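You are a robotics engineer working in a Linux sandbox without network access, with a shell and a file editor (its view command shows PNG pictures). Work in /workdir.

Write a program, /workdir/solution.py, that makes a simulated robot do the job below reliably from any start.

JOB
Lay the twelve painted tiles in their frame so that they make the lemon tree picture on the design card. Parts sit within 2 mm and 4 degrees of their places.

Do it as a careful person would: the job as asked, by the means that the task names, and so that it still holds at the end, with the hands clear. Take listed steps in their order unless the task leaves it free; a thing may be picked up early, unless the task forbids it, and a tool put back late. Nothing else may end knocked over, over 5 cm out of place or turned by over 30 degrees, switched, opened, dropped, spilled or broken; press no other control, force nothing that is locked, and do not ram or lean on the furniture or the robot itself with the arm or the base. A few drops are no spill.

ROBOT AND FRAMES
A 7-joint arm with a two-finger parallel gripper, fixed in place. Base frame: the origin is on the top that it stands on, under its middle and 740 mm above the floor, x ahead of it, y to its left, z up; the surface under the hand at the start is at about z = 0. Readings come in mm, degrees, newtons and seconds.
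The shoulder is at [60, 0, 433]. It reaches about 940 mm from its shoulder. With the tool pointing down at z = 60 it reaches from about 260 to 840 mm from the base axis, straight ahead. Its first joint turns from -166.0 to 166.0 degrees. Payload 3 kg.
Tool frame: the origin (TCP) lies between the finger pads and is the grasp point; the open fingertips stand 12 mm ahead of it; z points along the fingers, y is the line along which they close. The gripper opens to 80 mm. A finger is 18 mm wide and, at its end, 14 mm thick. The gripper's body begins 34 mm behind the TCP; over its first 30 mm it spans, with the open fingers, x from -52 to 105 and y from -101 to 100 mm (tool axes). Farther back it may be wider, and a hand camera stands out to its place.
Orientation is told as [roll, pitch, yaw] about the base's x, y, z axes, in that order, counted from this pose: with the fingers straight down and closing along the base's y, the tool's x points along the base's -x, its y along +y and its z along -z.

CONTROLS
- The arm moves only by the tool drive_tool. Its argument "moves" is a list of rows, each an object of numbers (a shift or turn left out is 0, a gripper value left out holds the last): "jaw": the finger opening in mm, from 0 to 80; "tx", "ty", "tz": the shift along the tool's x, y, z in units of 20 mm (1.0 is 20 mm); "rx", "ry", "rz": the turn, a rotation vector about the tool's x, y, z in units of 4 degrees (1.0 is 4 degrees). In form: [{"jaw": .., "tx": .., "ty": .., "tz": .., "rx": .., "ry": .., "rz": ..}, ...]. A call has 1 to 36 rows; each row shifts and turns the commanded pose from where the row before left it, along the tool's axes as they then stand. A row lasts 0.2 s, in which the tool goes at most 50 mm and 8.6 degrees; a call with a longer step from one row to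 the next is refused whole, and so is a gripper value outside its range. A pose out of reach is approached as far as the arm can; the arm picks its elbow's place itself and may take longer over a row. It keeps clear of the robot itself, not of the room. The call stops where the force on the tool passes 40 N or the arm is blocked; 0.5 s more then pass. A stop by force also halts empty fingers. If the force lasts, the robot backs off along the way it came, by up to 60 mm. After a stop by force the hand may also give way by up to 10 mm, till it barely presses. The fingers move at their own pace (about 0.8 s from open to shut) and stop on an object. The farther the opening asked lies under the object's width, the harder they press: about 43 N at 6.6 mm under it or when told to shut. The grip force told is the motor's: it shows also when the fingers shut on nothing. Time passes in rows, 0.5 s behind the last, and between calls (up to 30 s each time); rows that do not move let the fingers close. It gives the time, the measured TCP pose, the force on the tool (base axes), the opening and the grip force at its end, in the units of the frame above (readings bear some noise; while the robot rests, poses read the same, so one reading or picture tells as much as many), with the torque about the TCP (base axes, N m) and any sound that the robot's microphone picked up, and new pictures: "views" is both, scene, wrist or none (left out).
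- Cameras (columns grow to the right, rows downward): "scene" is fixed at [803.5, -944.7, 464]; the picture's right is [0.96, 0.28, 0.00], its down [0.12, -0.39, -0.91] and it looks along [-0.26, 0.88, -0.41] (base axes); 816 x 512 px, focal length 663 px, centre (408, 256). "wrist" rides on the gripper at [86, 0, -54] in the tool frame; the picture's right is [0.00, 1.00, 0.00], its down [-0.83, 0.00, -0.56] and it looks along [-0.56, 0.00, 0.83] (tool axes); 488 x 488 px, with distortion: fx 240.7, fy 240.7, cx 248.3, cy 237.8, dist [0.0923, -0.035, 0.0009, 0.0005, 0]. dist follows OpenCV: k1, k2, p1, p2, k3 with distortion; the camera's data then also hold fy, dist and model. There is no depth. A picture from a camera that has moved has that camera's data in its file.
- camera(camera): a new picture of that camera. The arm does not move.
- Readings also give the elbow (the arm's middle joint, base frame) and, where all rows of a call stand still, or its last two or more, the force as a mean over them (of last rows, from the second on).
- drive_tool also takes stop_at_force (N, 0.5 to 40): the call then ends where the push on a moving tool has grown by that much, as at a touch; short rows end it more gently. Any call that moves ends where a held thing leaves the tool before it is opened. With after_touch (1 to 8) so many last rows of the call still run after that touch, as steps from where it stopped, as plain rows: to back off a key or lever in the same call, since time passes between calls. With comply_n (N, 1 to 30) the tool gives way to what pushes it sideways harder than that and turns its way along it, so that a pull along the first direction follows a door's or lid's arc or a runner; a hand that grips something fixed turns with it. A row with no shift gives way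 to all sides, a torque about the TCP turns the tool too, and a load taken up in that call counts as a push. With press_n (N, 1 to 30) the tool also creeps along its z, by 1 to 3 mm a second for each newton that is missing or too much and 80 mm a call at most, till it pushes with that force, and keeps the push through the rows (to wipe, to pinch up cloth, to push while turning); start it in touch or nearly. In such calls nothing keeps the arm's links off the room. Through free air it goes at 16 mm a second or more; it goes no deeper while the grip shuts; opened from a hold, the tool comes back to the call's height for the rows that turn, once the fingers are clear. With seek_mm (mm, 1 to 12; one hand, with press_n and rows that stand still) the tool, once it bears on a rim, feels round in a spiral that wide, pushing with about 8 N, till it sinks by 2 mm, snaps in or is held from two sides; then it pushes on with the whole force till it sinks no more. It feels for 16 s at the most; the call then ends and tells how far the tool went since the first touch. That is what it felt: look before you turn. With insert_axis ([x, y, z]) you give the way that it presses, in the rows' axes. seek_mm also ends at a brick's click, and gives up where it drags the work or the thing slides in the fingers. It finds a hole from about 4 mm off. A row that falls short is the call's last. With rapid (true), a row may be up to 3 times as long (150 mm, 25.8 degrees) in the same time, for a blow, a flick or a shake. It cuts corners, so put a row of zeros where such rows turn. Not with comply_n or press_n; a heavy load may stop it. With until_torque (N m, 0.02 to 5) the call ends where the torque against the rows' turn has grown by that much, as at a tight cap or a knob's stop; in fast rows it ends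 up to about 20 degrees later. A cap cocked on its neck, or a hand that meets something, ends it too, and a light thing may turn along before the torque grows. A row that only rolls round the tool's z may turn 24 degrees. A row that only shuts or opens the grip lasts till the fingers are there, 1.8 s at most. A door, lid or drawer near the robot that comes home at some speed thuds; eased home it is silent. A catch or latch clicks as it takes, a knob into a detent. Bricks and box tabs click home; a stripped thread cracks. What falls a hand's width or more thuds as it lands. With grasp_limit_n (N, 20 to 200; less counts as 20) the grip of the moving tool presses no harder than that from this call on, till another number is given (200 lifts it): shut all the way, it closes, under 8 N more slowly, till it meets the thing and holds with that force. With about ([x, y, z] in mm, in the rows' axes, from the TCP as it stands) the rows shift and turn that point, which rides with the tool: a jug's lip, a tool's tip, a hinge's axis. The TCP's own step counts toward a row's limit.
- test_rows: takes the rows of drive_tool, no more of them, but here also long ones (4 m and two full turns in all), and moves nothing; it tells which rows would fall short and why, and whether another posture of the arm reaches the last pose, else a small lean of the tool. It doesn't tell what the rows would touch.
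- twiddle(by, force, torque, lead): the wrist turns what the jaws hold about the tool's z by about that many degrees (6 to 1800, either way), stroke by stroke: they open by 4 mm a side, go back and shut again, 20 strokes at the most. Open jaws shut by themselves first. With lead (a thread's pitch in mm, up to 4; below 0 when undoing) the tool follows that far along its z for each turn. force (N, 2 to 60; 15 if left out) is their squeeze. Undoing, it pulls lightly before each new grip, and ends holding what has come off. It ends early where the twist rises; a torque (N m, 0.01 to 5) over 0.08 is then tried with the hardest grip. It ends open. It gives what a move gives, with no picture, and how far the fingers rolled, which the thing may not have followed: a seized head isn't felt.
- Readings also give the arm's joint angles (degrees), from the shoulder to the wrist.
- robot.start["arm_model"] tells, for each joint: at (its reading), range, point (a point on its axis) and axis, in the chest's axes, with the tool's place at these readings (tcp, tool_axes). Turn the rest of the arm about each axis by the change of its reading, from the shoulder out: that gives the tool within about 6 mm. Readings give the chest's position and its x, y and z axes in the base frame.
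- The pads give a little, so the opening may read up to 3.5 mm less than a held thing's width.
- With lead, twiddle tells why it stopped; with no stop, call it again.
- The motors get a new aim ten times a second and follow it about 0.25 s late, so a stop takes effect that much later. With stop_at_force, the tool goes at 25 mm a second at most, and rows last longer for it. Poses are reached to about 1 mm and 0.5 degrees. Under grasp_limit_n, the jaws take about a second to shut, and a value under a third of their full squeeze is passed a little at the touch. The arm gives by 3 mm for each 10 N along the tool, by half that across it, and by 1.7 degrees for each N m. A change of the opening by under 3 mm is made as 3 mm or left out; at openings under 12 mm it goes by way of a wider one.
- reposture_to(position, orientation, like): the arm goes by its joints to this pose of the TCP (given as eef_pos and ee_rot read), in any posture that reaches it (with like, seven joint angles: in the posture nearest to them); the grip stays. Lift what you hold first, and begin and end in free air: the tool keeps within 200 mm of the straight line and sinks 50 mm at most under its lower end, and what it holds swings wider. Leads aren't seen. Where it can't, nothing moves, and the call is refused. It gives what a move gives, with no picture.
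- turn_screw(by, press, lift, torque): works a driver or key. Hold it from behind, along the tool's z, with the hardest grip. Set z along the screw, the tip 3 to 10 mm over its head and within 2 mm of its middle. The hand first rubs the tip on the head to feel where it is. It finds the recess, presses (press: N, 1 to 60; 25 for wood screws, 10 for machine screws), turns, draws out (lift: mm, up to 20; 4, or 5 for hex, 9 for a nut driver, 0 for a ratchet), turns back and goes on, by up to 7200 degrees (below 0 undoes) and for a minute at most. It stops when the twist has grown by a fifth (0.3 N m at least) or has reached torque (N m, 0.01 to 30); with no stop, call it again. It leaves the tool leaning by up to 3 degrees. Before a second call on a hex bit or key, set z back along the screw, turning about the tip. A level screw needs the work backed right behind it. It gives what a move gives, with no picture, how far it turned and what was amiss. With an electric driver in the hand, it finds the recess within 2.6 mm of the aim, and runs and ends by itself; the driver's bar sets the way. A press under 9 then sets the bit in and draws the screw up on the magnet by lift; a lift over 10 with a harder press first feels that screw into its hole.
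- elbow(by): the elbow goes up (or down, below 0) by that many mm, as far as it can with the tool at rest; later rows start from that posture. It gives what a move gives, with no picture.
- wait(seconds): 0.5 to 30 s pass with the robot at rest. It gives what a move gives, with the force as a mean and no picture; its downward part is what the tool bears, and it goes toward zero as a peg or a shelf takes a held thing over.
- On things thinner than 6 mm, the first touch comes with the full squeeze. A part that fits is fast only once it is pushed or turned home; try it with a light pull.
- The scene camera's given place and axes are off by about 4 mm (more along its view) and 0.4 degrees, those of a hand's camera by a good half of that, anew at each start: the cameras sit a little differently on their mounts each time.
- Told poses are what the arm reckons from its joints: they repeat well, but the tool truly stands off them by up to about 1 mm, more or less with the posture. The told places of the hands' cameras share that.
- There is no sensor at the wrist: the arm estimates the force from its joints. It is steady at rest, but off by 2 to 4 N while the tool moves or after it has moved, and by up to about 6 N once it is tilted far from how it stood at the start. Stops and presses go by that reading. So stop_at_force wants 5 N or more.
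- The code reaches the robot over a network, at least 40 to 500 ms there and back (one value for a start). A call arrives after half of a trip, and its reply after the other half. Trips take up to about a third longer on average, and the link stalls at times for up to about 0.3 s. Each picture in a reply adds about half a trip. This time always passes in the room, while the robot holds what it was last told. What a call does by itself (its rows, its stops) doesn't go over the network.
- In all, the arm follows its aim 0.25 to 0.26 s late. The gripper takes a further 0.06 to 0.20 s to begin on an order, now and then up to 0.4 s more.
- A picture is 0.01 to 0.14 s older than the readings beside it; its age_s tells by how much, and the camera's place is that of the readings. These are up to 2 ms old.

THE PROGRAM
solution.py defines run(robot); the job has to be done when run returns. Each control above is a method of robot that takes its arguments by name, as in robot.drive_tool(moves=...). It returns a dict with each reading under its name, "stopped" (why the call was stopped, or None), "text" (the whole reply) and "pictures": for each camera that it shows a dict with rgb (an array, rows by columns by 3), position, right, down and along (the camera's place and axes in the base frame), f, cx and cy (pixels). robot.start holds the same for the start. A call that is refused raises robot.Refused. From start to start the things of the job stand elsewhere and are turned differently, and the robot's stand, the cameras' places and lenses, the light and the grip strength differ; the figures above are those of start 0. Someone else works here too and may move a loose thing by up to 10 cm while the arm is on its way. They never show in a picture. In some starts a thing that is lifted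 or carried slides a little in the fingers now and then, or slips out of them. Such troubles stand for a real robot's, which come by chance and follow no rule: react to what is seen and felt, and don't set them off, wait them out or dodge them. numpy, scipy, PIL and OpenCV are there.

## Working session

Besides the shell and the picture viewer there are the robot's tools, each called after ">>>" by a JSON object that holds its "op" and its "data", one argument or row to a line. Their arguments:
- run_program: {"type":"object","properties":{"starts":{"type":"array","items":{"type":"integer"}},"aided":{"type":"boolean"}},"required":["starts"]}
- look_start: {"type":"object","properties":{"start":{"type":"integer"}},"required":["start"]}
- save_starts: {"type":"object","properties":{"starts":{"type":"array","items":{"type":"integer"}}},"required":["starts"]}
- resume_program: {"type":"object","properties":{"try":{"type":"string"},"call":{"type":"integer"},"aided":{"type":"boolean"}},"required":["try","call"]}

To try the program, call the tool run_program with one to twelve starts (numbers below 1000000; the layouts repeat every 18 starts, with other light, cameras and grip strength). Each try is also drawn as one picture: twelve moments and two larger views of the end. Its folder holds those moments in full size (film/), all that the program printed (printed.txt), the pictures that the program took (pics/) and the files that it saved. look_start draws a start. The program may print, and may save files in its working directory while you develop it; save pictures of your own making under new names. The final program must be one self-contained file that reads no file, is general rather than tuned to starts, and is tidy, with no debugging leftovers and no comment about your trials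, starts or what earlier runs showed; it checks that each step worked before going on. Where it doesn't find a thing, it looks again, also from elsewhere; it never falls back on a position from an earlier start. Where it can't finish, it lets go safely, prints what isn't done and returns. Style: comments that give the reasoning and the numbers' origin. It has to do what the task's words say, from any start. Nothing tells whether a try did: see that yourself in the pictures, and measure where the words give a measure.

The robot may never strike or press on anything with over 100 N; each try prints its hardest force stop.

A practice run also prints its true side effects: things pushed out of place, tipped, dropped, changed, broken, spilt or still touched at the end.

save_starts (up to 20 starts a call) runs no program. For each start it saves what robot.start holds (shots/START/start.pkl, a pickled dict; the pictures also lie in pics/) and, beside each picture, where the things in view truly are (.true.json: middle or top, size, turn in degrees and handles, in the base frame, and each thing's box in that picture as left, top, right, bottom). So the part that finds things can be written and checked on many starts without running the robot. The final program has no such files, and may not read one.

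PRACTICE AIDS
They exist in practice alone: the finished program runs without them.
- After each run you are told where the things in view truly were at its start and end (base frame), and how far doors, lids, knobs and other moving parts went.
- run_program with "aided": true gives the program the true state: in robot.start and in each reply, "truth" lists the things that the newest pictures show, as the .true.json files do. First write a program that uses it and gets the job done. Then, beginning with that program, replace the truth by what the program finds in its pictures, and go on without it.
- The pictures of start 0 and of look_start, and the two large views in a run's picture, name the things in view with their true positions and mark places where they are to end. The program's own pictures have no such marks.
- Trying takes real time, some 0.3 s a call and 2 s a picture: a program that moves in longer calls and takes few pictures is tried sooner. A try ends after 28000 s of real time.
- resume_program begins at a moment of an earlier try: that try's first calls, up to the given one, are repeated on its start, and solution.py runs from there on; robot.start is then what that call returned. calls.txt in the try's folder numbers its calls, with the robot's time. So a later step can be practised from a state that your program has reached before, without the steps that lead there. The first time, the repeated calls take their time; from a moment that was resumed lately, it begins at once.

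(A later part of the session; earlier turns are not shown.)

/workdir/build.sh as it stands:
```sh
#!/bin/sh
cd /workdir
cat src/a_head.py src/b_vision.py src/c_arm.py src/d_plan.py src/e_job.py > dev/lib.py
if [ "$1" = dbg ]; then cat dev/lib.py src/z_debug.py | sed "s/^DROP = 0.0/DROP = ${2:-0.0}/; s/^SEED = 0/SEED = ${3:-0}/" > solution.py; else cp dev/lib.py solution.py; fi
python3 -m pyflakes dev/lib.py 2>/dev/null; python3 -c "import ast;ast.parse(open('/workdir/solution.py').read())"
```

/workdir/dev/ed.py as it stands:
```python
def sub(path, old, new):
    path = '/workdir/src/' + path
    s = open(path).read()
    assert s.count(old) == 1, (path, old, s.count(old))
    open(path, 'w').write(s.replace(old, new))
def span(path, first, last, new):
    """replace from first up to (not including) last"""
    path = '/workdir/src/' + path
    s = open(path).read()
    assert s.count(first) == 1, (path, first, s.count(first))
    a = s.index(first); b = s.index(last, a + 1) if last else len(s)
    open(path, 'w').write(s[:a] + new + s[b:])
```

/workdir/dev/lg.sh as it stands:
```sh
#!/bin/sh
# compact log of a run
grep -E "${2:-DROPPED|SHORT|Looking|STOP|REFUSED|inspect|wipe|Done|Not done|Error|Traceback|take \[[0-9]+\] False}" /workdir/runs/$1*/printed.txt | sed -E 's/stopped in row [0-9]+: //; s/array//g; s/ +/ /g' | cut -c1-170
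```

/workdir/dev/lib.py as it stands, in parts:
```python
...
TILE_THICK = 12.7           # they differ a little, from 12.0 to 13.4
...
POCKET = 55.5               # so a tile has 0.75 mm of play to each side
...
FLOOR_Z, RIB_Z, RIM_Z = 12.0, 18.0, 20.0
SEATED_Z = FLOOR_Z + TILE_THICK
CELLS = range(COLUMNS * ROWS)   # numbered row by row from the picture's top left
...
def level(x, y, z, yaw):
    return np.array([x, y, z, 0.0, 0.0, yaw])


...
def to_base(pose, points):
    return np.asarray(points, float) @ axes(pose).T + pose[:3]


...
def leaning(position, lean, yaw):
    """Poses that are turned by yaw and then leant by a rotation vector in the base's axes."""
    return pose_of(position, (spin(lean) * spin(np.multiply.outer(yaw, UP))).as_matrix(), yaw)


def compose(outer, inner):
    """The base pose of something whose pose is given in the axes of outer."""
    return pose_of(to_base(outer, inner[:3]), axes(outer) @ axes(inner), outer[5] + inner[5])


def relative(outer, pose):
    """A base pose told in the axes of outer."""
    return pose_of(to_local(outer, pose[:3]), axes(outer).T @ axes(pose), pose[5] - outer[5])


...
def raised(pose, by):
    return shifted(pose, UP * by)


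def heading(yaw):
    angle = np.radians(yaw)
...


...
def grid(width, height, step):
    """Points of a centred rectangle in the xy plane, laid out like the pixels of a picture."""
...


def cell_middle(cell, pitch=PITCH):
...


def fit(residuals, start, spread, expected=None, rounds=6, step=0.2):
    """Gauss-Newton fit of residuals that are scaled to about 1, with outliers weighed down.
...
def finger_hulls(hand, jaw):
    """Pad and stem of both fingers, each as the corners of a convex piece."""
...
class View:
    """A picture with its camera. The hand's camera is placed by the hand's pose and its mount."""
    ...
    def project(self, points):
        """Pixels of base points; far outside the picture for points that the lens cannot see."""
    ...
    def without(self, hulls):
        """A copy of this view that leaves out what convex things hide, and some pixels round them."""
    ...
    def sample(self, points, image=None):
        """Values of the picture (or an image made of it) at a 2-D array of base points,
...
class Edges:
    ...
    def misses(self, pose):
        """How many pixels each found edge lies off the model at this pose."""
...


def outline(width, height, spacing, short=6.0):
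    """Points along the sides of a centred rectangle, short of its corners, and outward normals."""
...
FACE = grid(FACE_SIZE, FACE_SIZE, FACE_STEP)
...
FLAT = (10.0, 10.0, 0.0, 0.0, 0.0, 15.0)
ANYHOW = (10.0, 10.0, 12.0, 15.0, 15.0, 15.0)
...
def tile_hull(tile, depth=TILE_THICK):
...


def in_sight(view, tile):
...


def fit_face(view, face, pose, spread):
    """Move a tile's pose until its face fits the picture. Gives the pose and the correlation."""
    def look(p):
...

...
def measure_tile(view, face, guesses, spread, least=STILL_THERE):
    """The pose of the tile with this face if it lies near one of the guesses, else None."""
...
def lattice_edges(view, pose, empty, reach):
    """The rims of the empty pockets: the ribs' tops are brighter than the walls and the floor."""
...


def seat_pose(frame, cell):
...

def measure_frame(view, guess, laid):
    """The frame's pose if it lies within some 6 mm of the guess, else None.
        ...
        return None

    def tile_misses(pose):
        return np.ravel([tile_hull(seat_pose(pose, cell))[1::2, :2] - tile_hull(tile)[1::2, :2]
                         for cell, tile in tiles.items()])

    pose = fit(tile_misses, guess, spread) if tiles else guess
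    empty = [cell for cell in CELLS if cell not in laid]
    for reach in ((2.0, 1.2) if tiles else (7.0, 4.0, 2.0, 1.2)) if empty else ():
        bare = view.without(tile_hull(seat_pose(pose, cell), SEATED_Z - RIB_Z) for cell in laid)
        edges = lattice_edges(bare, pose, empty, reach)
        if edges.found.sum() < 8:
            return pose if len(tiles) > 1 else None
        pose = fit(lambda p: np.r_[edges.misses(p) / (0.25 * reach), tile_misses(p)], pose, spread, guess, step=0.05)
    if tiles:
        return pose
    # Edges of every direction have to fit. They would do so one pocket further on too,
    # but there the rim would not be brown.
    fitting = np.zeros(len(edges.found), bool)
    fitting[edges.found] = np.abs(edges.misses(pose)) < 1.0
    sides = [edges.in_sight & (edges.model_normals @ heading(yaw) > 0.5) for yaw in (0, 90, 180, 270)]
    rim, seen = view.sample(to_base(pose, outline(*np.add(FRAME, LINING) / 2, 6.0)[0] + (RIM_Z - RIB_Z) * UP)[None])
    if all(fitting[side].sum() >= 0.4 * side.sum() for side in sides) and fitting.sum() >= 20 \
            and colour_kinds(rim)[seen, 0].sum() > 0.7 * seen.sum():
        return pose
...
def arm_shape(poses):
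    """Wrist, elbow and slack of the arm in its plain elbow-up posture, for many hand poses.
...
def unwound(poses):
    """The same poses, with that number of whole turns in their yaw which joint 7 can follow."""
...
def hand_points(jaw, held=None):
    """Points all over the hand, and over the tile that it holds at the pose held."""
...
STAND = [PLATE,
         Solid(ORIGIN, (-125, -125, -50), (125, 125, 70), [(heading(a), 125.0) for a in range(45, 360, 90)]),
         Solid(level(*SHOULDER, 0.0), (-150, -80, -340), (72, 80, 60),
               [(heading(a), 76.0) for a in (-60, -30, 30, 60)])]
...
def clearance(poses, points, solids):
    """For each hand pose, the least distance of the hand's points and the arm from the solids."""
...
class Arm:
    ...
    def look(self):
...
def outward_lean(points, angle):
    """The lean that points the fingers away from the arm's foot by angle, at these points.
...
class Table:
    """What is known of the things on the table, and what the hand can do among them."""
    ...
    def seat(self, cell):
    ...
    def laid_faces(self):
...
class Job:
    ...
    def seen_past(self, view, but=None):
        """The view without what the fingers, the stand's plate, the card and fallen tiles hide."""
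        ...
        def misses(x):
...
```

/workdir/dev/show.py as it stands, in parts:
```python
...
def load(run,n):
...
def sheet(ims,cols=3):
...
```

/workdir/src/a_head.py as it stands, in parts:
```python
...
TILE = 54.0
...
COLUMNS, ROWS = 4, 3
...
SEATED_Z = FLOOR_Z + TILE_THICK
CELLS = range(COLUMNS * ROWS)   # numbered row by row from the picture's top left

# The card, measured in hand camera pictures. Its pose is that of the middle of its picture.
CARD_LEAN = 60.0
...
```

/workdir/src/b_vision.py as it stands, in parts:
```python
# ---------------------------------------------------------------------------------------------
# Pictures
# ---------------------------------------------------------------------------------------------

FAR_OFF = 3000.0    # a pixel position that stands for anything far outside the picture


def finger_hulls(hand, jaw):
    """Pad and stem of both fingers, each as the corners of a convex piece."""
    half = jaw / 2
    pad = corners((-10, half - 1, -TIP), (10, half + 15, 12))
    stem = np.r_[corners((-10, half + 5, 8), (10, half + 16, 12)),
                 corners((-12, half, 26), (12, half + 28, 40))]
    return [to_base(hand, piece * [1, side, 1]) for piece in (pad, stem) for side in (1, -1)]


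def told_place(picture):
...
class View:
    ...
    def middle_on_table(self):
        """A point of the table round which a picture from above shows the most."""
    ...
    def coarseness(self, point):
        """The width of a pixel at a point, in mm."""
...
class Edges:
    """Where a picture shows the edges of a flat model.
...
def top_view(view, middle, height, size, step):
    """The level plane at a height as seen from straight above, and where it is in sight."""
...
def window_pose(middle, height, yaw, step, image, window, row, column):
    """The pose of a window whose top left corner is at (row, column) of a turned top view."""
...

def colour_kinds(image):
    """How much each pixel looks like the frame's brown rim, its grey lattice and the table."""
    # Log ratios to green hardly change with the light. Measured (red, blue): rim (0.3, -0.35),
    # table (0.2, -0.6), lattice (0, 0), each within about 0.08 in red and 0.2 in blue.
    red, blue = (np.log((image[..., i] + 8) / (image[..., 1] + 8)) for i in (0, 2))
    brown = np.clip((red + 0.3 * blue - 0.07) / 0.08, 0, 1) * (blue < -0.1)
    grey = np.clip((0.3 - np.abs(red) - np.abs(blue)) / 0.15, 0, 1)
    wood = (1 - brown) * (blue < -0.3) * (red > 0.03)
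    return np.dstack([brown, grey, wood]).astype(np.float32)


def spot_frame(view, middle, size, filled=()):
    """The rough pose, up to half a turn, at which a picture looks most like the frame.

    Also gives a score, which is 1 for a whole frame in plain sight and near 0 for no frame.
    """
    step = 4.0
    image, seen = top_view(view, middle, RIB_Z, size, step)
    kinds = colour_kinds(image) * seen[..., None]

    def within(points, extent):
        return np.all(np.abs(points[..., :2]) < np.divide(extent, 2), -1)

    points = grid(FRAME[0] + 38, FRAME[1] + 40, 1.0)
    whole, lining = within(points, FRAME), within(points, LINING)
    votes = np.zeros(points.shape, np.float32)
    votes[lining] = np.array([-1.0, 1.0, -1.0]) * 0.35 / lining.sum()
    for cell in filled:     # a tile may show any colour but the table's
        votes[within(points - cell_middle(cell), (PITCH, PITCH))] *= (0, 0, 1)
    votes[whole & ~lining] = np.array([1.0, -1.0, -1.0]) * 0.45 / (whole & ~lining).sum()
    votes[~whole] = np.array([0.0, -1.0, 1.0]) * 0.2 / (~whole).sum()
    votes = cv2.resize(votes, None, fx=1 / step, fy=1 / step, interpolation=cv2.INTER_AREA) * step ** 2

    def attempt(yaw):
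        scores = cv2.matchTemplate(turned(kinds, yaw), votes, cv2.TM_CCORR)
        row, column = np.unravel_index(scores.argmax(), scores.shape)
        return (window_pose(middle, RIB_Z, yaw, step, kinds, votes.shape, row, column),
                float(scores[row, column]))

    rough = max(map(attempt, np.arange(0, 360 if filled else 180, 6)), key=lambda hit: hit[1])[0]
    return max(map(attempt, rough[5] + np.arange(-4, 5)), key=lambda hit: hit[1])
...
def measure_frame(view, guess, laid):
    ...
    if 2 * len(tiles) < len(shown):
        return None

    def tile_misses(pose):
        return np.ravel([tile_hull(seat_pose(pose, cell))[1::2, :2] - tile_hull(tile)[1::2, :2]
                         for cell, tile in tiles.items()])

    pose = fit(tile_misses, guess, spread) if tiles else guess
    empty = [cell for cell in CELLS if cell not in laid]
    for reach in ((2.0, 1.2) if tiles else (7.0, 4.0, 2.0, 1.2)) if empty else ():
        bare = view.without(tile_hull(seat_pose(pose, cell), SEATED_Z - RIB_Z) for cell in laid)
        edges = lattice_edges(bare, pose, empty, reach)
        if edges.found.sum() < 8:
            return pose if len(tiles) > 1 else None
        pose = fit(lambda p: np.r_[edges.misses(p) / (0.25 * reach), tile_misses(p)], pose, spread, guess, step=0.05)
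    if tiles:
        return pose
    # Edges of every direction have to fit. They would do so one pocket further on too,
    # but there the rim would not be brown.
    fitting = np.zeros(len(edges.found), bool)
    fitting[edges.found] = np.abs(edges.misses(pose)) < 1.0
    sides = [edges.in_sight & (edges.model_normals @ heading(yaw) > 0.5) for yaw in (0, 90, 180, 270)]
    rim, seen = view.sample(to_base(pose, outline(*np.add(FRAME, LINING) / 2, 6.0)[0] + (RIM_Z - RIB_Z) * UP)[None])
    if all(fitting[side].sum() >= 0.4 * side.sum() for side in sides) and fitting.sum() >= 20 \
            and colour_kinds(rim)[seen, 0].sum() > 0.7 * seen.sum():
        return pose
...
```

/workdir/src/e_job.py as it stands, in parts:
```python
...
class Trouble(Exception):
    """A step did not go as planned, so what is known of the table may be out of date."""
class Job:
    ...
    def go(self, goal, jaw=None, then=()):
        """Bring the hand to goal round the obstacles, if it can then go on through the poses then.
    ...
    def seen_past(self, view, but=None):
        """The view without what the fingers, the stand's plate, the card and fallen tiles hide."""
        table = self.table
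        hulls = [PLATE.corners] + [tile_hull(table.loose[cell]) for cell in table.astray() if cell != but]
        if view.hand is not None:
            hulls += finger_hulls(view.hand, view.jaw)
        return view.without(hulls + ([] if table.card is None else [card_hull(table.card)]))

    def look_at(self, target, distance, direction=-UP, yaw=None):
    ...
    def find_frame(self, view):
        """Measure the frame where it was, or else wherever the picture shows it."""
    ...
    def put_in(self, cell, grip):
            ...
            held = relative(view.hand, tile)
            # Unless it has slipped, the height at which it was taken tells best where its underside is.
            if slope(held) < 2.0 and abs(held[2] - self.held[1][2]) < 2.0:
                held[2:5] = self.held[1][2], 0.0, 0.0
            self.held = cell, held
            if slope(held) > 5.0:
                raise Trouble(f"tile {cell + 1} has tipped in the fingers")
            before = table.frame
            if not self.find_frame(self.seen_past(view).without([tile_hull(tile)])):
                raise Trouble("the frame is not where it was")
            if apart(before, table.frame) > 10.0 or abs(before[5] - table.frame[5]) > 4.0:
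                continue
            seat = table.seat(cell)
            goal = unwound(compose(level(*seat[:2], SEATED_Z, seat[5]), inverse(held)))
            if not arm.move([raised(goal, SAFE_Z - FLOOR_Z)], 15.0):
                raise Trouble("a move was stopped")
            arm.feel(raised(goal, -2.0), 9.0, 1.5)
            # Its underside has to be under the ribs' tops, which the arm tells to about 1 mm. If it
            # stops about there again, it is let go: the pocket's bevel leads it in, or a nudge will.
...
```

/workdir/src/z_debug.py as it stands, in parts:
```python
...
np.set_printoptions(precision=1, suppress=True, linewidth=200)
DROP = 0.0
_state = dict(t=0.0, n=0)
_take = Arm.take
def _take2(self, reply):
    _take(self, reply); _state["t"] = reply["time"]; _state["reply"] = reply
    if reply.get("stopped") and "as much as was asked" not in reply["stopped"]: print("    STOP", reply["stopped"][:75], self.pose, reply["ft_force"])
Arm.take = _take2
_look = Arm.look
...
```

```bash
cd /workdir; python3 dev/show.py 018_start13 36 39 48; sed -n 159,175p runs/018_start13/printed.txt | cut -c1-150; cat > dev/t_f.py <<'E'
from show import *
import lib
for n in (36,39,42,45,48):
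    v,t,d=load('018_start13',n)
    class J: table=t
    cell,held=d['held']
    tile=measure_tile(v,t.faces[cell],[compose(v.hand,held)],ANYHOW)
    w=Job.seen_past(J,v).without([tile_hull(tile)])
    print(n,'laid',t.laid,'shown',[c for c in t.laid if in_sight(w,t.seat(c))],{c:fit_face(w,t.faces[c],t.seat(c),FLAT)[1] for c in t.laid if in_sight(w,t.seat(c))})
    empty=[c for c in CELLS if c not in t.laid]
    bare=w.without(tile_hull(seat_pose(t.frame,c),SEATED_Z-RIB_Z) for c in t.laid)
    for reach in (7,4,2,1.2):
        e=lattice_edges(bare,t.frame,empty,reach); print(reach,e.in_sight.sum(),e.found.sum(),[(int((e.in_sight&(e.model_normals@heading(y)>.5)).sum()),int((e.found&(e.model_normals@heading(y)>.5)).sum())) for y in (0,90,180,270)])
    print(measure_frame(w,t.frame,t.laid_faces()))
E
cd dev; python3 t_f.py
```

```text
    [526s] look 47 at [582.7 352.7  65.    0.1   0.1  68.8] q [ 38  50  -3 103   6  28 -38]
  [526s] locate [11] [582.7 352.4  14.3  -0.    0.4  68.9] 
  [530s] feel [] False ('take', 'off', array([ 0.9, -0.2,  0.4,  0. ,  0.1, -0.1]), 'held', None)
  [534s] take [11] True (52.9, array([0. , 0. , 8.3, 0. , 0. , 0. ]))
    [536s] look 48 at [539.5 327.3  65.8  -0.1   0.   68.8] q [ 39  44  -4 115   7  21 -39]
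  [536s] find_frame [] True [435.8 221.1  17.8  -0.    0.1  68.7]
  [542s] feel [] True ('put_in', 'off', array([ 0.1, -0.1,  6.6,  0. ,  0. ,  0.3]), 'held', array([ 1.1, -0.2, -8. ,  0. ,  0. ,  0.2]))
    [546s] look 49 at [521.6 280.   81.9   0.    0.   68.8] q [ 35  38  -3 125   6  17 -42]
  [546s] locate [11] [521.2 281.   25.4  -0.1  -0.6  68.7] ('SEAT', array([-0.1,  0.2,  1.1, -0.1, -0.8, -0. ]))
  [557s] feel [] True ('slide', 'off', array([ 0.6, -0.2,  6.2,  0.1,  0.2, -0.1]), 'held', None)
    SHORT [717.3 357.2  76.8   0.2 -15.   26.7] [715.4 356.4  68.9   0.5 -15.1  26.7] [36. 62. -8. 82. 16. 21. -8.] time: 561.6
eef_pos: [715.4, 356.4, 68.9]
ee_rot: [0.5, -15.1, 26.7]
ft_force: [-0.6, -1.6, -1.4]
moment: [0.41, -0.28, -0.01]
gripper_width: 0.0
grip_force: 26.0
36 laid {3, 4, 5, 6, 7, 8, 9, 10} shown [7] {7: 0.9715496897697449}
7 12 12 [(6, 6), (0, 0), (0, 0), (6, 6)]
4 12 12 [(6, 6), (0, 0), (0, 0), (6, 6)]
2 16 12 [(6, 6), (0, 0), (4, 0), (6, 6)]
1.2 24 24 [(6, 6), (6, 6), (6, 6), (6, 6)]
None
39 laid {3, 4, 5, 6, 7, 8, 9, 10} shown [7] {7: 0.9737715125083923}
7 12 12 [(6, 6), (0, 0), (0, 0), (6, 6)]
4 12 12 [(6, 6), (0, 0), (0, 0), (6, 6)]
2 13 12 [(6, 6), (0, 0), (1, 0), (6, 6)]
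1.2 24 24 [(6, 6), (6, 6), (6, 6), (6, 6)]
None
42 laid {3, 4, 5, 6, 7, 8, 9, 10} shown [7] {7: 0.9769186973571777}
7 12 12 [(6, 6), (0, 0), (0, 0), (6, 6)]
4 12 12 [(6, 6), (0, 0), (0, 0), (6, 6)]
2 12 12 [(6, 6), (0, 0), (0, 0), (6, 6)]
1.2 24 24 [(6, 6), (6, 6), (6, 6), (6, 6)]
None
45 laid {3, 4, 5, 6, 7, 8, 9, 10} shown [7] {7: 0.972205400466919}
7 12 12 [(6, 6), (0, 0), (0, 0), (6, 6)]
4 12 12 [(6, 6), (0, 0), (0, 0), (6, 6)]
2 15 15 [(6, 6), (0, 0), (3, 3), (6, 6)]
1.2 24 20 [(6, 6), (6, 6), (6, 2), (6, 6)]
None
48 laid {3, 4, 5, 6, 7, 8, 9, 10} shown [7] {7: 0.9745362401008606}
7 12 12 [(6, 6), (0, 0), (0, 0), (6, 6)]
4 12 12 [(6, 6), (0, 0), (0, 0), (6, 6)]
2 18 18 [(6, 6), (0, 0), (6, 6), (6, 6)]
1.2 24 24 [(6, 6), (6, 6), (6, 6), (6, 6)]
[435.8 221.1  17.8  -0.    0.1  68.7]
```

View /workdir/dev/t.png

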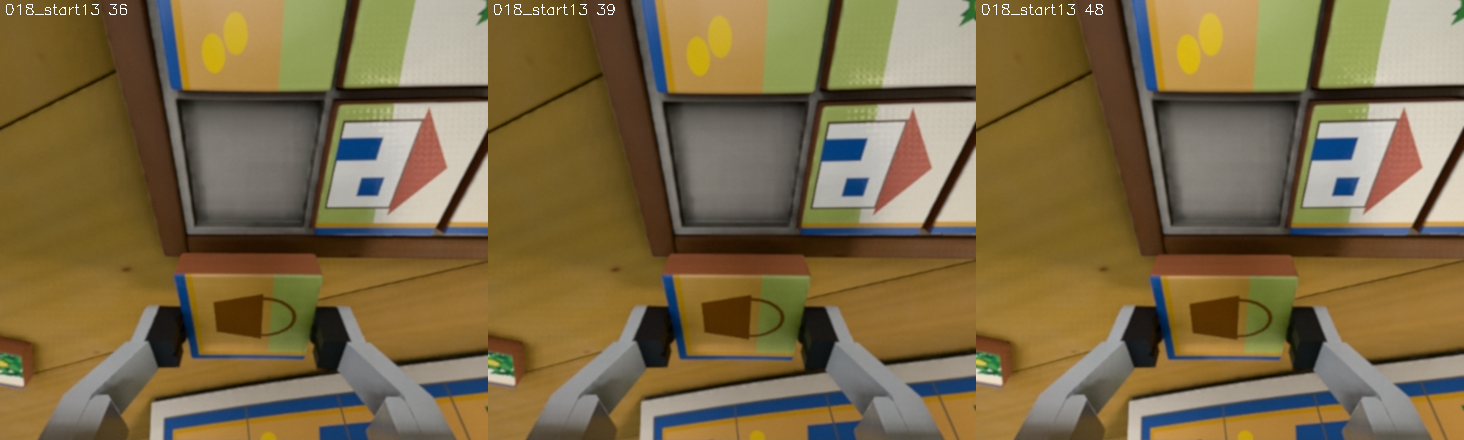

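```bash
cd /workdir/dev; cat > t_f.py <<'E'
from show import *
import lib
for n in (36,39,42,45,48):
    v,t,d=load('018_start13',n)
    class J: table=t
    cell,held=d['held']
    tile=measure_tile(v,t.faces[cell],[compose(v.hand,held)],ANYHOW)
    w=Job.seen_past(J,v).without([tile_hull(tile)])
    guess=level(*t.frame[:2],RIB_Z,t.frame[5])
    print(n,[(c,round(w.sample(to_base(seat_pose(guess,c),FACE[::4,::4]))[1].mean(),2)) for c in t.laid])
    for c in t.laid:
        if in_sight(w,seat_pose(guess,c)):
            m=measure_tile(w,t.faces[c],[seat_pose(guess,c)],FLAT); print(c,m if m is None else relative(t.seat(c),m))
    _le=lib.lattice_edges
    def le(view,pose,empty,reach):
        e=_le(view,pose,empty,reach); print('  ',reach,pose,e.found.sum()); return e
    lib.lattice_edges=le
    print(measure_frame(w,t.frame,t.laid_faces())); lib.lattice_edges=_le
E
python3 t_f.py
```

```text
36 [(3, np.float64(0.11)), (4, np.float64(0.0)), (5, np.float64(0.0)), (6, np.float64(0.27)), (7, np.float64(1.0)), (8, np.float64(0.0)), (9, np.float64(0.0)), (10, np.float64(0.35))]
7 [ 1.7  0.5  0.1 -0.1 -0.2  0.2]
   2.0 [436.1 222.3  18.   -0.    0.   69. ] 6
None
39 [(3, np.float64(0.12)), (4, np.float64(0.0)), (5, np.float64(0.0)), (6, np.float64(0.28)), (7, np.float64(1.0)), (8, np.float64(0.0)), (9, np.float64(0.0)), (10, np.float64(0.35))]
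7 [ 1.8  0.4 -0.2 -0.  -0.1  0.3]
   2.0 [436.1 222.2  18.    0.    0.   69.1] 7
None
42 [(3, np.float64(0.12)), (4, np.float64(0.0)), (5, np.float64(0.0)), (6, np.float64(0.32)), (7, np.float64(1.0)), (8, np.float64(0.0)), (9, np.float64(0.0)), (10, np.float64(0.4))]
7 [ 1.4  0.3 -0.2 -0.  -0.1  0.4]
   2.0 [436.2 221.8  18.    0.    0.   69.2] 6
None
45 [(3, np.float64(0.12)), (4, np.float64(0.0)), (5, np.float64(0.0)), (6, np.float64(0.29)), (7, np.float64(1.0)), (8, np.float64(0.0)), (9, np.float64(0.0)), (10, np.float64(0.38))]
7 [ 2.4  0.1 -0.2 -0.1 -0.1  0.1]
   2.0 [435.7 222.7  18.    0.    0.   68.9] 7
None
48 [(3, np.float64(0.1)), (4, np.float64(0.0)), (5, np.float64(0.0)), (6, np.float64(0.27)), (7, np.float64(1.0)), (8, np.float64(0.0)), (9, np.float64(0.0)), (10, np.float64(0.35))]
7 [ 1.3  0.  -0.2 -0.  -0.1  0.1]
   2.0 [436.1 221.9  18.    0.    0.   69. ] 13
   1.2 [435.6 221.3  17.7   0.    0.1  68.5] 24
[435.8 221.1  17.8  -0.    0.1  68.7]
```

```bash
cd /workdir/dev; cp lib.py lib_old.py; python3 - <<'E'
from ed import *
sub('b_vision.py','''    for reach in ((2.0, 1.2) if tiles else (7.0, 4.0, 2.0, 1.2)) if empty else ():
        bare = view.without(tile_hull(seat_pose(pose, cell), SEATED_Z - RIB_Z) for cell in laid)
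        edges = lattice_edges(bare, pose, empty, reach)
        if edges.found.sum() < 8:
            return pose if len(tiles) > 1 else None
        pose = fit(lambda p: np.r_[edges.misses(p) / (0.25 * reach), tile_misses(p)], pose, spread, guess, step=0.05)
    if tiles:
        return pose
''','''    for reach in ((3.5, 2.0, 1.2) if tiles else (7.0, 4.0, 2.0, 1.2)) if empty else ():
        # Next to a tile so little of a rib shows that only the shortest reach finds its edge.
        bare = view.without(tile_hull(seat_pose(pose, cell), SEATED_Z - RIB_Z) for cell in laid)
        edges = lattice_edges(bare, pose, empty, reach)
        if edges.found.sum() >= 6:
            pose = fit(lambda p: np.r_[edges.misses(p) / (0.25 * reach), tile_misses(p)],
                       pose, spread, guess, step=0.05)
    if len(tiles) > 1 or tiles and edges.found.sum() >= 6:
        return pose
    if not empty or edges.found.sum() < 20:
        return None
''')
E
cd ..; ./build.sh dbg; cd dev; cat > t_f.py <<'E'
import glob,pickle,sys,numpy as np
import lib, lib_old
np.set_printoptions(precision=1, suppress=True, linewidth=200)
D=[];n=0
for f in sorted(glob.glob('/workdir/runs/01[5-8]_start*/v*.pkl')):
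    d=pickle.load(open(f,'rb'))
    if not d.get('held') or d['table']['frame'] is None: continue
    res=[]
    for L in (lib_old,lib):
        t=L.Table(); t.__dict__.update(d['table']); v=L.View(d['pic'],d['hand'],d['mount'],d['jaw'])
        class J: table=t
        w=L.Job.seen_past(J,v).without([L.tile_hull(L.compose(v.hand,d['held'][1]))])
        m=L.measure_frame(w,t.frame,t.laid_faces()); res.append(None if m is None else L.seat_pose(m,d['held'][0]))
    n+=1
    if res[0] is None or res[1] is None: print(f[14:],res)
    else:
        e=res[1]-res[0]; D.append(e)
        if np.abs(e[[0,1,5]]).max()>0.3: print(f[14:],len(t.laid),e, res[1]-t.seat(d['held'][0]))
print(n,np.std(D,0))
E
time python3 t_f.py
```

```text
Traceback (most recent call last):
  File "/workdir/dev/t_f.py", line 13, in <module>
    m=L.measure_frame(w,t.frame,t.laid_faces()); res.append(None if m is None else L.seat_pose(m,d['held'][0]))
  File "/workdir/dev/lib_old.py", line 614, in measure_frame
    tiles = {cell: measure_tile(view, laid[cell], [seat_pose(guess, cell)], FLAT) for cell in shown}
                   ~~~~~~~~~~~~^^^^^^^^^^^^^^^^^^^^^^^^^^^^^^^^^^^^^^^^^^^^^^^^^^
  File "/workdir/dev/lib_old.py", line 469, in measure_tile
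    fits = [fit_face(view, face, guess, freedom) for freedom in sorted({FLAT, spread})]
            ~~~~~~~~^^^^^^^^^^^^^^^^^^^^^^^^^^^^
  File "/workdir/dev/lib_old.py", line 433, in fit_face
    wanted = pattern(face, seen, grain)
  File "/workdir/dev/lib_old.py", line 408, in pattern
    detail = smooth(colour, grain) - smooth(colour, 4 * grain)
             ~~~~~~^^^^^^^^^^^^^^^
  File "/workdir/dev/lib_old.py", line 404, in smooth
    total = blur(image * weight[..., None], sigma / FACE_STEP).reshape(image.shape)
                 ~~~~~~^~~~~~~~~~~~~~~~~~~
ValueError: operands could not be broadcast together with shapes (64,64,3) (67,67,1) 

real	0m1.026s
user	0m1.017s
sys	0m0.109s
```

```bash
cd /workdir/dev; python3 - <<'E'
from ed import *
span('b_vision.py','''    empty = [cell for cell in CELLS if cell not in laid]
''','''    # Edges of every direction have to fit.''','''    empty, count = [cell for cell in CELLS if cell not in laid], 0
    for reach in ((3.5, 2.0, 1.2) if tiles else (7.0, 4.0, 2.0, 1.2)) if empty else ():
        # Next to a tile so little of a rib shows that only the shortest reach finds its edge.
        bare = view.without(tile_hull(seat_pose(pose, cell), SEATED_Z - RIB_Z) for cell in laid)
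        edges = lattice_edges(bare, pose, empty, reach)
        count = edges.found.sum()
        if count >= 6:
            pose = fit(lambda p: np.r_[edges.misses(p) / (0.25 * reach), tile_misses(p)],
                       pose, spread, guess, step=0.05)
    if len(tiles) > 1 or tiles and count >= 6:
        return pose
    if count < 20:
        return None
''')
E
cd ..; ./build.sh dbg; cd dev; sed -i 's/01\[5-8\]/01[7-8]/' t_f.py; time python3 t_f.py
```

```text
017_start10/v082.pkl 11 [ 0.7  1.  -0.7 -0.   0.   0.2] [-0.8  1.9 -0.7 -0.   0.   0.1]
017_start11/v037.pkl 4 [ 0.1 -1.8 -0.1 -0.1  0.2  0.1] [ 0.1  0.1  0.7 -0.1 -0.2 -0. ]
017_start9/v082.pkl 9 [ 1.3  0.1  0.5 -0.1 -0.3  0.1] [-0.4 -0.7 -0.4 -0.4  0.  -0.1]
018_start13/v027.pkl 6 [-0.1 -0.   0.   0.  -0.3  0.3] [ 0.2 -0.2  0.1 -0.1 -0.2  0.4]
018_start13/v036.pkl [None, array([521.3, 281.2,  24.2,  -0. ,   0.2,  68.7])]
018_start13/v039.pkl [None, array([521.2, 281.2,  24.3,  -0. ,   0.2,  68.7])]
018_start13/v042.pkl [None, array([521.2, 281.1,  23.9,  -0. ,   0.3,  68.9])]
018_start13/v045.pkl [None, array([521. , 281.3,  24.4,  -0.1,   0.2,  68.6])]
018_start14/v040.pkl 10 [ 0.4 -0.4 -0.4  0.1  0.   0.1] [-0.5 -0.1  0.5  0.1  0.2  0.3]
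107 [0.2 0.2 0.1 0.  0.1 0.1]
real	0m41.392s
user	0m40.649s
sys	0m0.432s
```

```bash
cd /workdir/dev; cat > t_g.py <<'E'
from show import *
import lib, lib_old
ims=[]
for run,n in (('017_start10',82),('017_start11',37),('017_start9',82)):
    v,t,d=load(run,n)
    class J: table=t
    cell,held=d['held']
    w=Job.seen_past(J,v).without([tile_hull(compose(v.hand,held))])
    im=cv2.resize(v.rgb[:440].astype(np.uint8),None,fx=1,fy=1)
    for L,col in ((lib_old,(255,0,0)),(lib,(0,255,0))):
        _le=L.lattice_edges
        def le(view,pose,empty,reach):
            e=_le(view,pose,empty,reach); print('  ',reach,seat_pose(pose,cell),[(int((e.in_sight&(e.model_normals@heading(y)>.5)).sum()),int((e.found&(e.model_normals@heading(y)>.5)).sum())) for y in (0,90,180,270)]); return e
        L.lattice_edges=le
        m=L.measure_frame(w,t.frame,t.laid_faces()); L.lattice_edges=_le
        print(run,n,seat_pose(m,cell))
        pts=v.project(to_base(m,outline(POCKET,POCKET,3.0,0)[0]+cell_middle(cell)))
        for p in pts:
            if 0<p[0]<487 and 0<p[1]<439: im[int(round(p[1])),int(round(p[0]))]=col
    c=v.project(seat_pose(m,cell)[:3]).astype(int); x0=np.clip(c[0]-110,0,268); y0=np.clip(c[1]-110,0,220)
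    ims.append(cv2.resize(im[y0:y0+220,x0:x0+220],None,fx=2.2,fy=2.2,interpolation=cv2.INTER_NEAREST))
sheet(ims)
E
python3 t_g.py; grep -A6 "look 82 at" ../runs/017_start10/printed.txt | cut -c1-170;  grep -A6 "look 82 at" ../runs/017_start9/printed.txt | cut -c1-170
```

```text
   2.0 [ 597.6 -135.7   24.7   -0.    -0.   -45.3] [(0, 0), (6, 6), (0, 0), (1, 1)]
017_start10 82 [ 597.6 -135.7   24.7   -0.    -0.   -45.3]
   3.5 [ 597.6 -135.7   24.7   -0.    -0.   -45.3] [(0, 0), (6, 6), (0, 0), (0, 0)]
   2.0 [ 597.8 -134.9   25.1    0.1   -0.   -45. ] [(0, 0), (6, 6), (0, 0), (1, 1)]
   1.2 [ 597.9 -134.6   24.5    0.     0.   -44.9] [(6, 0), (6, 6), (6, 0), (6, 6)]
017_start10 82 [ 598.2 -134.7   24.    -0.     0.   -45.1]
   2.0 [ 164.2 -524.6   24.7   -0.    -0.   -89.5] [(20, 0), (21, 19), (12, 4), (20, 12)]
   1.2 [ 162.6 -524.4   25.4    0.3   -0.2  -90.3] [(20, 0), (21, 21), (25, 3), (20, 18)]
017_start11 37 [ 162.5 -524.9   25.6    0.2   -0.3  -90.3]
   3.5 [ 164.2 -524.6   24.7   -0.    -0.   -89.5] [(20, 16), (20, 20), (12, 11), (19, 17)]
   2.0 [ 162.6 -526.7   25.7    0.1   -0.1  -90.2] [(21, 16), (20, 20), (13, 13), (20, 18)]
   1.2 [ 162.5 -526.7   25.7    0.1   -0.1  -90.2] [(21, 16), (21, 21), (25, 24), (20, 18)]
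017_start11 37 [ 162.5 -526.7   25.6    0.1   -0.1  -90.2]
   2.0 [ 350.  -446.4   24.7   -0.     0.   -86.1] [(11, 11), (12, 2), (0, 0), (6, 1)]
   1.2 [ 351.6 -446.6   24.9    0.1   -0.   -85.4] [(12, 12), (12, 0), (12, 12), (11, 0)]
017_start9 82 [ 351.8 -446.5   24.4   -0.1    0.   -85.4]
   3.5 [ 350.  -446.4   24.7   -0.     0.   -86.1] [(11, 11), (12, 6), (0, 0), (6, 2)]
   2.0 [ 353.  -446.5   24.7    0.    -0.   -85.3] [(12, 12), (12, 12), (0, 0), (6, 6)]
   1.2 [ 353.1 -446.4   24.9    0.    -0.   -85.3] [(12, 12), (12, 12), (12, 12), (11, 11)]
017_start9 82 [ 353.1 -446.4   24.8   -0.2   -0.3  -85.3]
    [939s] look 82 at [ 564.2 -101.8   66.4   -0.1   -0.2  134.9] q [ -33   41   16  127  -37   17 -120]
  [939s] find_frame [] True [ 535.9 -155.9   18.    -0.    -0.   -45.3]
  [946s] feel [] True ('put_in', 'off', array([0.4, 0.2, 6.1, 0.2, 0.2, 0.4]), 'held', array([  0.5,   0.2,  -7.9,   0. ,   0. , 179.6]))
    [950s] look 83 at [ 598.3 -135.8   80.6    0.2    0.2  135.4] q [ -36   42   18  120  -34   23 -126]
  [950s] locate [2] [ 598.2 -135.4   24.2   -0.3    0.9  -45.2] ('SEAT', array([ 0.2,  0.7, -0.5, -0.3,  0.9,  0.2]))
    [955s] look 84 at [ 584.3 -185.   298.4   -0.2   -0.1  149.9] q [ -58   15   40  125  -13   45 -160]
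  [955s] find_frame [] True [ 537.3 -155.6   18.    -0.    -0.   -45.3]
    [813s] look 82 at [ 348.9 -396.7   60.7   -0.3    0.1   94.5] q [ -77   40   16  130  -43   14 -117]
Looking again: tile 4 is not in the fingers as it should be.
  [821s] feel [] True ('put_down', 'off', array([ 0.4, -0.4, 10.5,  0. ,  0.1,  0.1]), 'held', array([  0. ,   0. ,  -2.9,   0. ,   0. , 180. ]))
  [824s] put_down [] True [ 308.8 -546.4   12.7    0.     0.   274.5]
    [828s] look 83 at [ 349.2 -454.   297.9   -0.1   -0.3   89.8] q [ -97   12   40  128  -10   43 -140]
  [828s] find_frame [] True [ 287.4 -364.8   18.2    0.1   -0.   -85.2]
  [828s] search_tiles [] None [7]
```

View /workdir/dev/t.png

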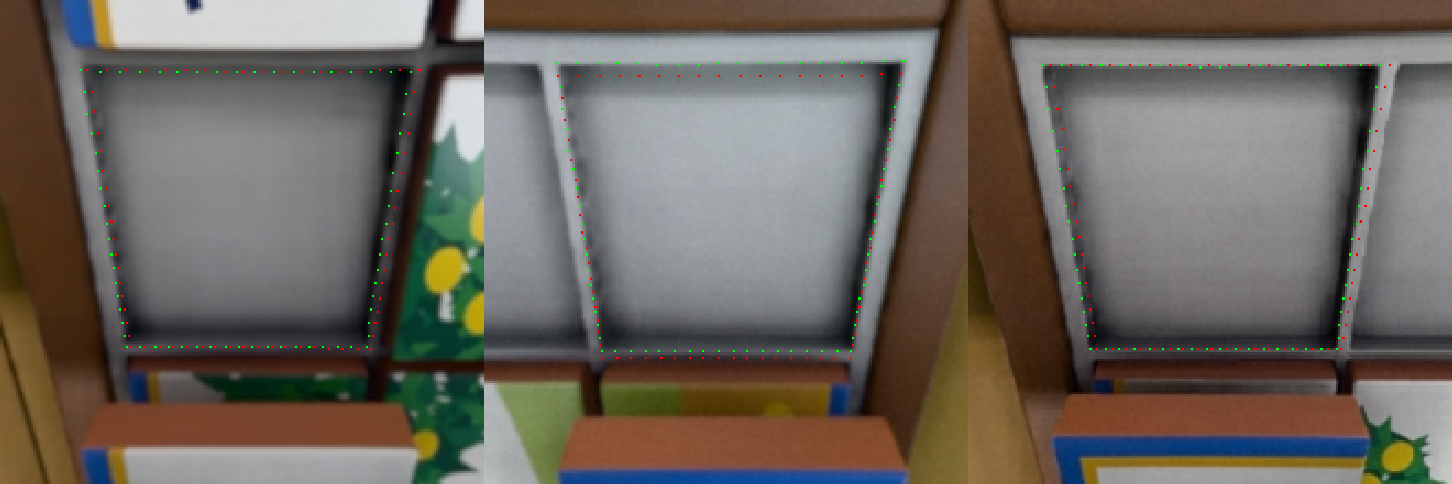

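```bash
cd /workdir/dev; python3 - <<'E'
from ed import *
sub('e_job.py','''            if not self.find_frame(self.seen_past(view).without([tile_hull(tile)])):
                raise Trouble("the frame is not where it was")
''','''            if not self.find_frame(self.seen_past(view)) \\
                    and not (self.go(raised(hover, 90.0)) and self.find_frame(self.seen_past(arm.look()))):
                raise Trouble("the frame is not where it was")
''')
sub('e_job.py','''        """The view without what the fingers, the stand's plate, the card and fallen tiles hide."""
''','''        """The view without what the fingers, the stand's plate, the card, held and fallen tiles hide."""
''')
sub('e_job.py','''            hulls += finger_hulls(view.hand, view.jaw)
''','''            hulls += finger_hulls(view.hand, view.jaw)
            hulls += [tile_hull(compose(view.hand, self.held[1]))] if self.held else []
''')
sub('z_debug.py','''DROP = 0.0
''','''DROP = 0.0
_log = open("log.txt", "w")
_print = print
def print(*a):
    _print(*a, file=_log, flush=True)
    if str(a[0]).startswith(("Looking", "Done", "Not done")) and "test" not in str(a[0]): _print(*a)
''')
E
sed -i 's#\*/printed.txt#*/log.txt#' lg.sh
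cd ..; ./build.sh dbg; cd dev; cat > t_h.py <<'E'
from show import *
# reach and clearance of the poses for turning a tile over
for r in range(250,800,50):
    out=[]
    for b in (0,):
        spot=level(60+r,0,TILE_THICK,0)
        row=[]
        for lean,yaw,z in ((-44,0,16.5),(-44,180,52),(0,180,52),(-30,180,48),(0,0,52),(-50,0,40)):
            p=leaning(np.array([60+r,0,z]),outward_lean(spot,lean),np.array(float(yaw)))
            p=unwound(p)
            row.append((round(arm_shape(p[None])[2][0]),round(clearance(p[None],hand_points(64),STAND)[0])))
        print(r,row,p)
# colours of the back
for n in (36,37,40,100,101,109):
    v,t,d=load('017_start9',n)
    for nm,pose,size in (('back',level(129,-362,12.7,-82),30),('table',level(129,-262,0,-82),30),('rim',compose(t.frame,level(0,-97,2,0)),6)):
        c,s=v.sample(to_base(pose,grid(size,size,1.0)))
        if s.mean()>.9:
            c=c[s]; print(n,nm,c.mean(0),np.log((c[:,0]+8)/(c[:,1]+8)).mean().round(2),np.log((c[:,2]+8)/(c[:,1]+8)).mean().round(2))
E
python3 t_h.py; python3 show.py 017_start9 36 37 40
```

```text
250 [(67, 2), (18, 13), (1, 38), (18, 33), (1, 38), (77, 25)] [310.   0.  40.  -0.  50.   0.]
300 [(73, 2), (18, 13), (9, 40), (18, 33), (9, 40), (83, 25)] [360.   0.  40.  -0.  50.   0.]
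350 [(80, 2), (18, 13), (17, 40), (18, 33), (17, 40), (89, 25)] [410.   0.  40.  -0.  50.   0.]
400 [(86, 2), (18, 13), (18, 40), (18, 33), (23, 40), (96, 25)] [460.   0.  40.  -0.  50.   0.]
450 [(93, 2), (18, 13), (18, 40), (18, 33), (30, 40), (103, 25)] [510.   0.  40.  -0.  50.   0.]
500 [(92, 2), (18, 13), (18, 40), (18, 33), (36, 40), (76, 25)] [560.   0.  40.  -0.  50.   0.]
550 [(45, 2), (18, 13), (18, 40), (18, 33), (42, 40), (28, 25)] [610.   0.  40.  -0.  50.   0.]
600 [(-3, 2), (6, 13), (18, 40), (18, 33), (48, 40), (-20, 25)] [660.   0.  40.  -0.  50.   0.]
650 [(-51, 2), (-42, 13), (18, 40), (12, 33), (55, 40), (-68, 25)] [710.   0.  40.  -0.  50.   0.]
700 [(-99, 2), (-91, 13), (18, 40), (-37, 33), (63, 40), (-117, 25)] [760.   0.  40.  -0.  50.   0.]
750 [(-148, 2), (-140, 13), (18, 40), (-86, 33), (24, 40), (-165, 25)] [810.   0.  40.  -0.  50.   0.]
36 back [177.2 116.4  88.8] 0.39 -0.28
36 table [127.1 104.8  55.2] 0.18 -0.58
36 rim [94.1 64.3 44.2] 0.35 -0.33
37 back [189.4 124.2  93.6] 0.39 -0.3
37 table [138.3 114.   60.3] 0.18 -0.58
37 rim [99.9 68.2 46.8] 0.35 -0.33
40 rim [108.4  82.1  69.7] 0.26 -0.15
100 back [195.4 126.5 102.6] 0.41 -0.2
100 table [132.8 110.2  60.4] 0.18 -0.55
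100 rim [96.6 68.1 51.9] 0.32 -0.24
101 back [181.1 115.7  91.6] 0.42 -0.22
101 table [121.6  98.2  46.3] 0.2 -0.67
101 rim [84.  53.7 31.7] 0.4 -0.44
109 back [191.3 120.   89.8] 0.44 -0.27
109 table [118.3  94.7  44.5] 0.21 -0.67
109 rim [88.  57.2 35.6] 0.39 -0.4
```

View /workdir/dev/t.png

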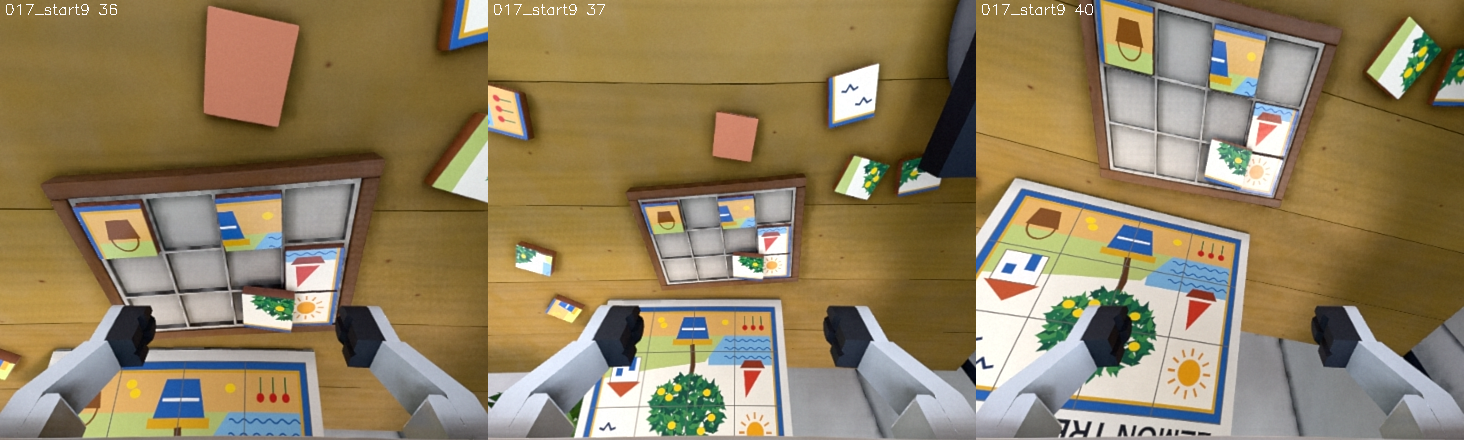

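```bash
cd /workdir; cp -r src src_bak3; cd dev; python3 - <<'E'
from ed import *
sub('a_head.py','''CELLS = range(COLUMNS * ROWS)   # numbered row by row from the picture's top left
''','''CELLS = range(COLUMNS * ROWS)   # numbered row by row from the picture's top left
FACE_DOWN = -1                  # stands for the cell of a tile that has fallen on its face
''')
sub('b_vision.py','''# ---------------------------------------------------------------------------------------------
# The frame
# ---------------------------------------------------------------------------------------------

def colour_kinds(image):
    """How much each pixel looks like the frame's brown rim, its grey lattice and the table."""
    # Log ratios to green hardly change with the light. Measured (red, blue): rim (0.3, -0.35),
    # table (0.2, -0.6), lattice (0, 0), each within about 0.08 in red and 0.2 in blue.
    red, blue = (np.log((image[..., i] + 8) / (image[..., 1] + 8)) for i in (0, 2))
    brown = np.clip((red + 0.3 * blue - 0.07) / 0.08, 0, 1) * (blue < -0.1)
    grey = np.clip((0.3 - np.abs(red) - np.abs(blue)) / 0.15, 0, 1)
    wood = (1 - brown) * (blue < -0.3) * (red > 0.03)
    return np.dstack([brown, grey, wood]).astype(np.float32)


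''','''def colour_kinds(image):
    """How much each pixel looks like the frame's brown rim, its grey lattice and the table."""
    # Log ratios to green hardly change with the light. Measured (red, blue): rim (0.3, -0.35),
    # table (0.2, -0.6), lattice (0, 0), each within about 0.08 in red and 0.2 in blue.
    red, blue = (np.log((image[..., i] + 8) / (image[..., 1] + 8)) for i in (0, 2))
    brown = np.clip((red + 0.3 * blue - 0.07) / 0.08, 0, 1) * (blue < -0.1)
    grey = np.clip((0.3 - np.abs(red) - np.abs(blue)) / 0.15, 0, 1)
    wood = (1 - brown) * (blue < -0.3) * (red > 0.03)
    return np.dstack([brown, grey, wood]).astype(np.float32)


def fit_back(view, alike, pose):
    """Fit a tile's outline to the bright patch in alike. Gives the share that fits, and the pose."""
    points, outward = outline(TILE, TILE, 3.5, 5.0)
    expected = pose
    for reach in (9.0, 5.0, 3.0, 3.0):
        edges = Edges(view, alike, pose, points, -outward, reach, 0.08)
        if edges.found.sum() < 20:
            return 0.0, pose
        pose = fit(lambda p: edges.misses(p) / (0.1 * reach), pose, ANYHOW, expected)
    return np.sum(np.abs(edges.misses(pose)) < 1.0) / len(points), pose


def find_back(view, near, size):
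    """The pose of a tile that lies on its face, within a square of this size round near, or None.

    Its back is plain. It has the hue of the frame's rim, but is over twice as wide and as bright.
    """
    step = 3.0
    image, seen = top_view(view, near, SEATED_Z, size, step)
    depth = step * cv2.distanceTransform(np.uint8(seen & (colour_kinds(image)[..., 0] > 0.9)), cv2.DIST_L2, 3)
    count, patches = cv2.connectedComponents(np.uint8(depth > TILE / 3))
    for patch in range(1, count):
        row, column = np.unravel_index((depth * (patches == patch)).argmax(), depth.shape)
        colour = np.median(image[patches == patch], 0)
        alike = np.exp(-np.sum((view.rgb / colour - 1.0) ** 2, -1) / 0.3 ** 2)
        middle = window_pose(near, SEATED_Z, 0.0, step, image, (1, 1), row, column)
        share, pose = max((fit_back(view, alike, level(*middle[:3], near[5] + turn)) for turn in range(-36, 37, 18)),
                          key=lambda found: found[0])
        if share > 0.65 and TILE_THICK - 10.0 < pose[2] < SEATED_Z + 25.0 \\
                and np.mean(view.sample(to_base(pose, FACE), alike)[0] > 0.3) > 0.95:
            return pose
    return None


# ---------------------------------------------------------------------------------------------
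# The frame
# ---------------------------------------------------------------------------------------------

''')
E
cd ..; ./build.sh dbg; cd dev; cat > t_i.py <<'E'
from show import *
import time
for f in sorted(glob.glob('/workdir/runs/01[78]_start*/v*.pkl')):
    run,n=f.split('/')[-2],int(f[-7:-4])
    v,t,d=load(run,n)
    if d['held'] or t.card is None: continue
    if v.hand[2]<120 and run!='017_start9': continue
    class J: table=t; held=None
    w=Job.seen_past(J,v)
    t0=time.time(); p=find_back(w,np.r_[v.middle_on_table(),0,0,0],900.0); dt=time.time()-t0
    truth=level(129,-362,12.7,-82)
    vis=run=='017_start9' and n>=36 and in_sight(w,truth)
    if p is not None or vis or dt>0.6: print(run,n,p,vis,round(v.coarseness(truth),2),round(dt,2))
E
time python3 t_i.py
```

```text
017_start9 36 [ 122.2 -343.4   10.4   -0.4    0.8   -8.9] True 0.81 0.16
017_start9 37 [ 122.8 -343.3    6.5   -1.2   -0.    -9.2] True 1.47 0.12
017_start9 41 [ 125.8 -338.7    6.    -0.8    0.8   -9.1] True 1.8 0.18
017_start9 57 None True 1.24 0.06
017_start9 59 [ 115.9 -339.3    6.2   -0.1   -0.3   -9. ] True 1.91 0.18
017_start9 61 None True 2.21 0.06
017_start9 62 [ 123.  -340.6    2.9    0.3   -1.3   -9.1] True 1.84 0.18
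017_start9 64 [ 119.2 -349.5    3.8    0.5    0.4   -9.2] True 1.97 0.17
017_start9 68 [ 128.  -343.1    3.9   -0.2    0.5   -8.9] True 2.13 0.18
017_start9 81 [ 129.1 -362.    12.5    0.     0.5    7.8] True 0.48 0.19
017_start9 83 [ 121.5 -358.2    3.8    0.1    0.3    7.8] True 1.85 0.15
017_start9 87 [ 129.5 -361.7    8.4   -1.2    0.5    7.8] True 1.47 0.17
017_start9 88 [ 131.2 -365.6    4.4    0.5   -0.8    8. ] True 1.71 0.2
017_start9 100 [ 127.9 -362.6    7.2   -0.8    3.7    7.5] True 1.43 0.2
017_start9 101 [ 134.  -363.     4.5   -0.     0.4    7.5] True 1.76 0.2
017_start9 106 None True 2.34 0.19
017_start9 109 None True 2.29 0.18
real	0m20.556s
user	0m16.855s
sys	0m4.380s
```

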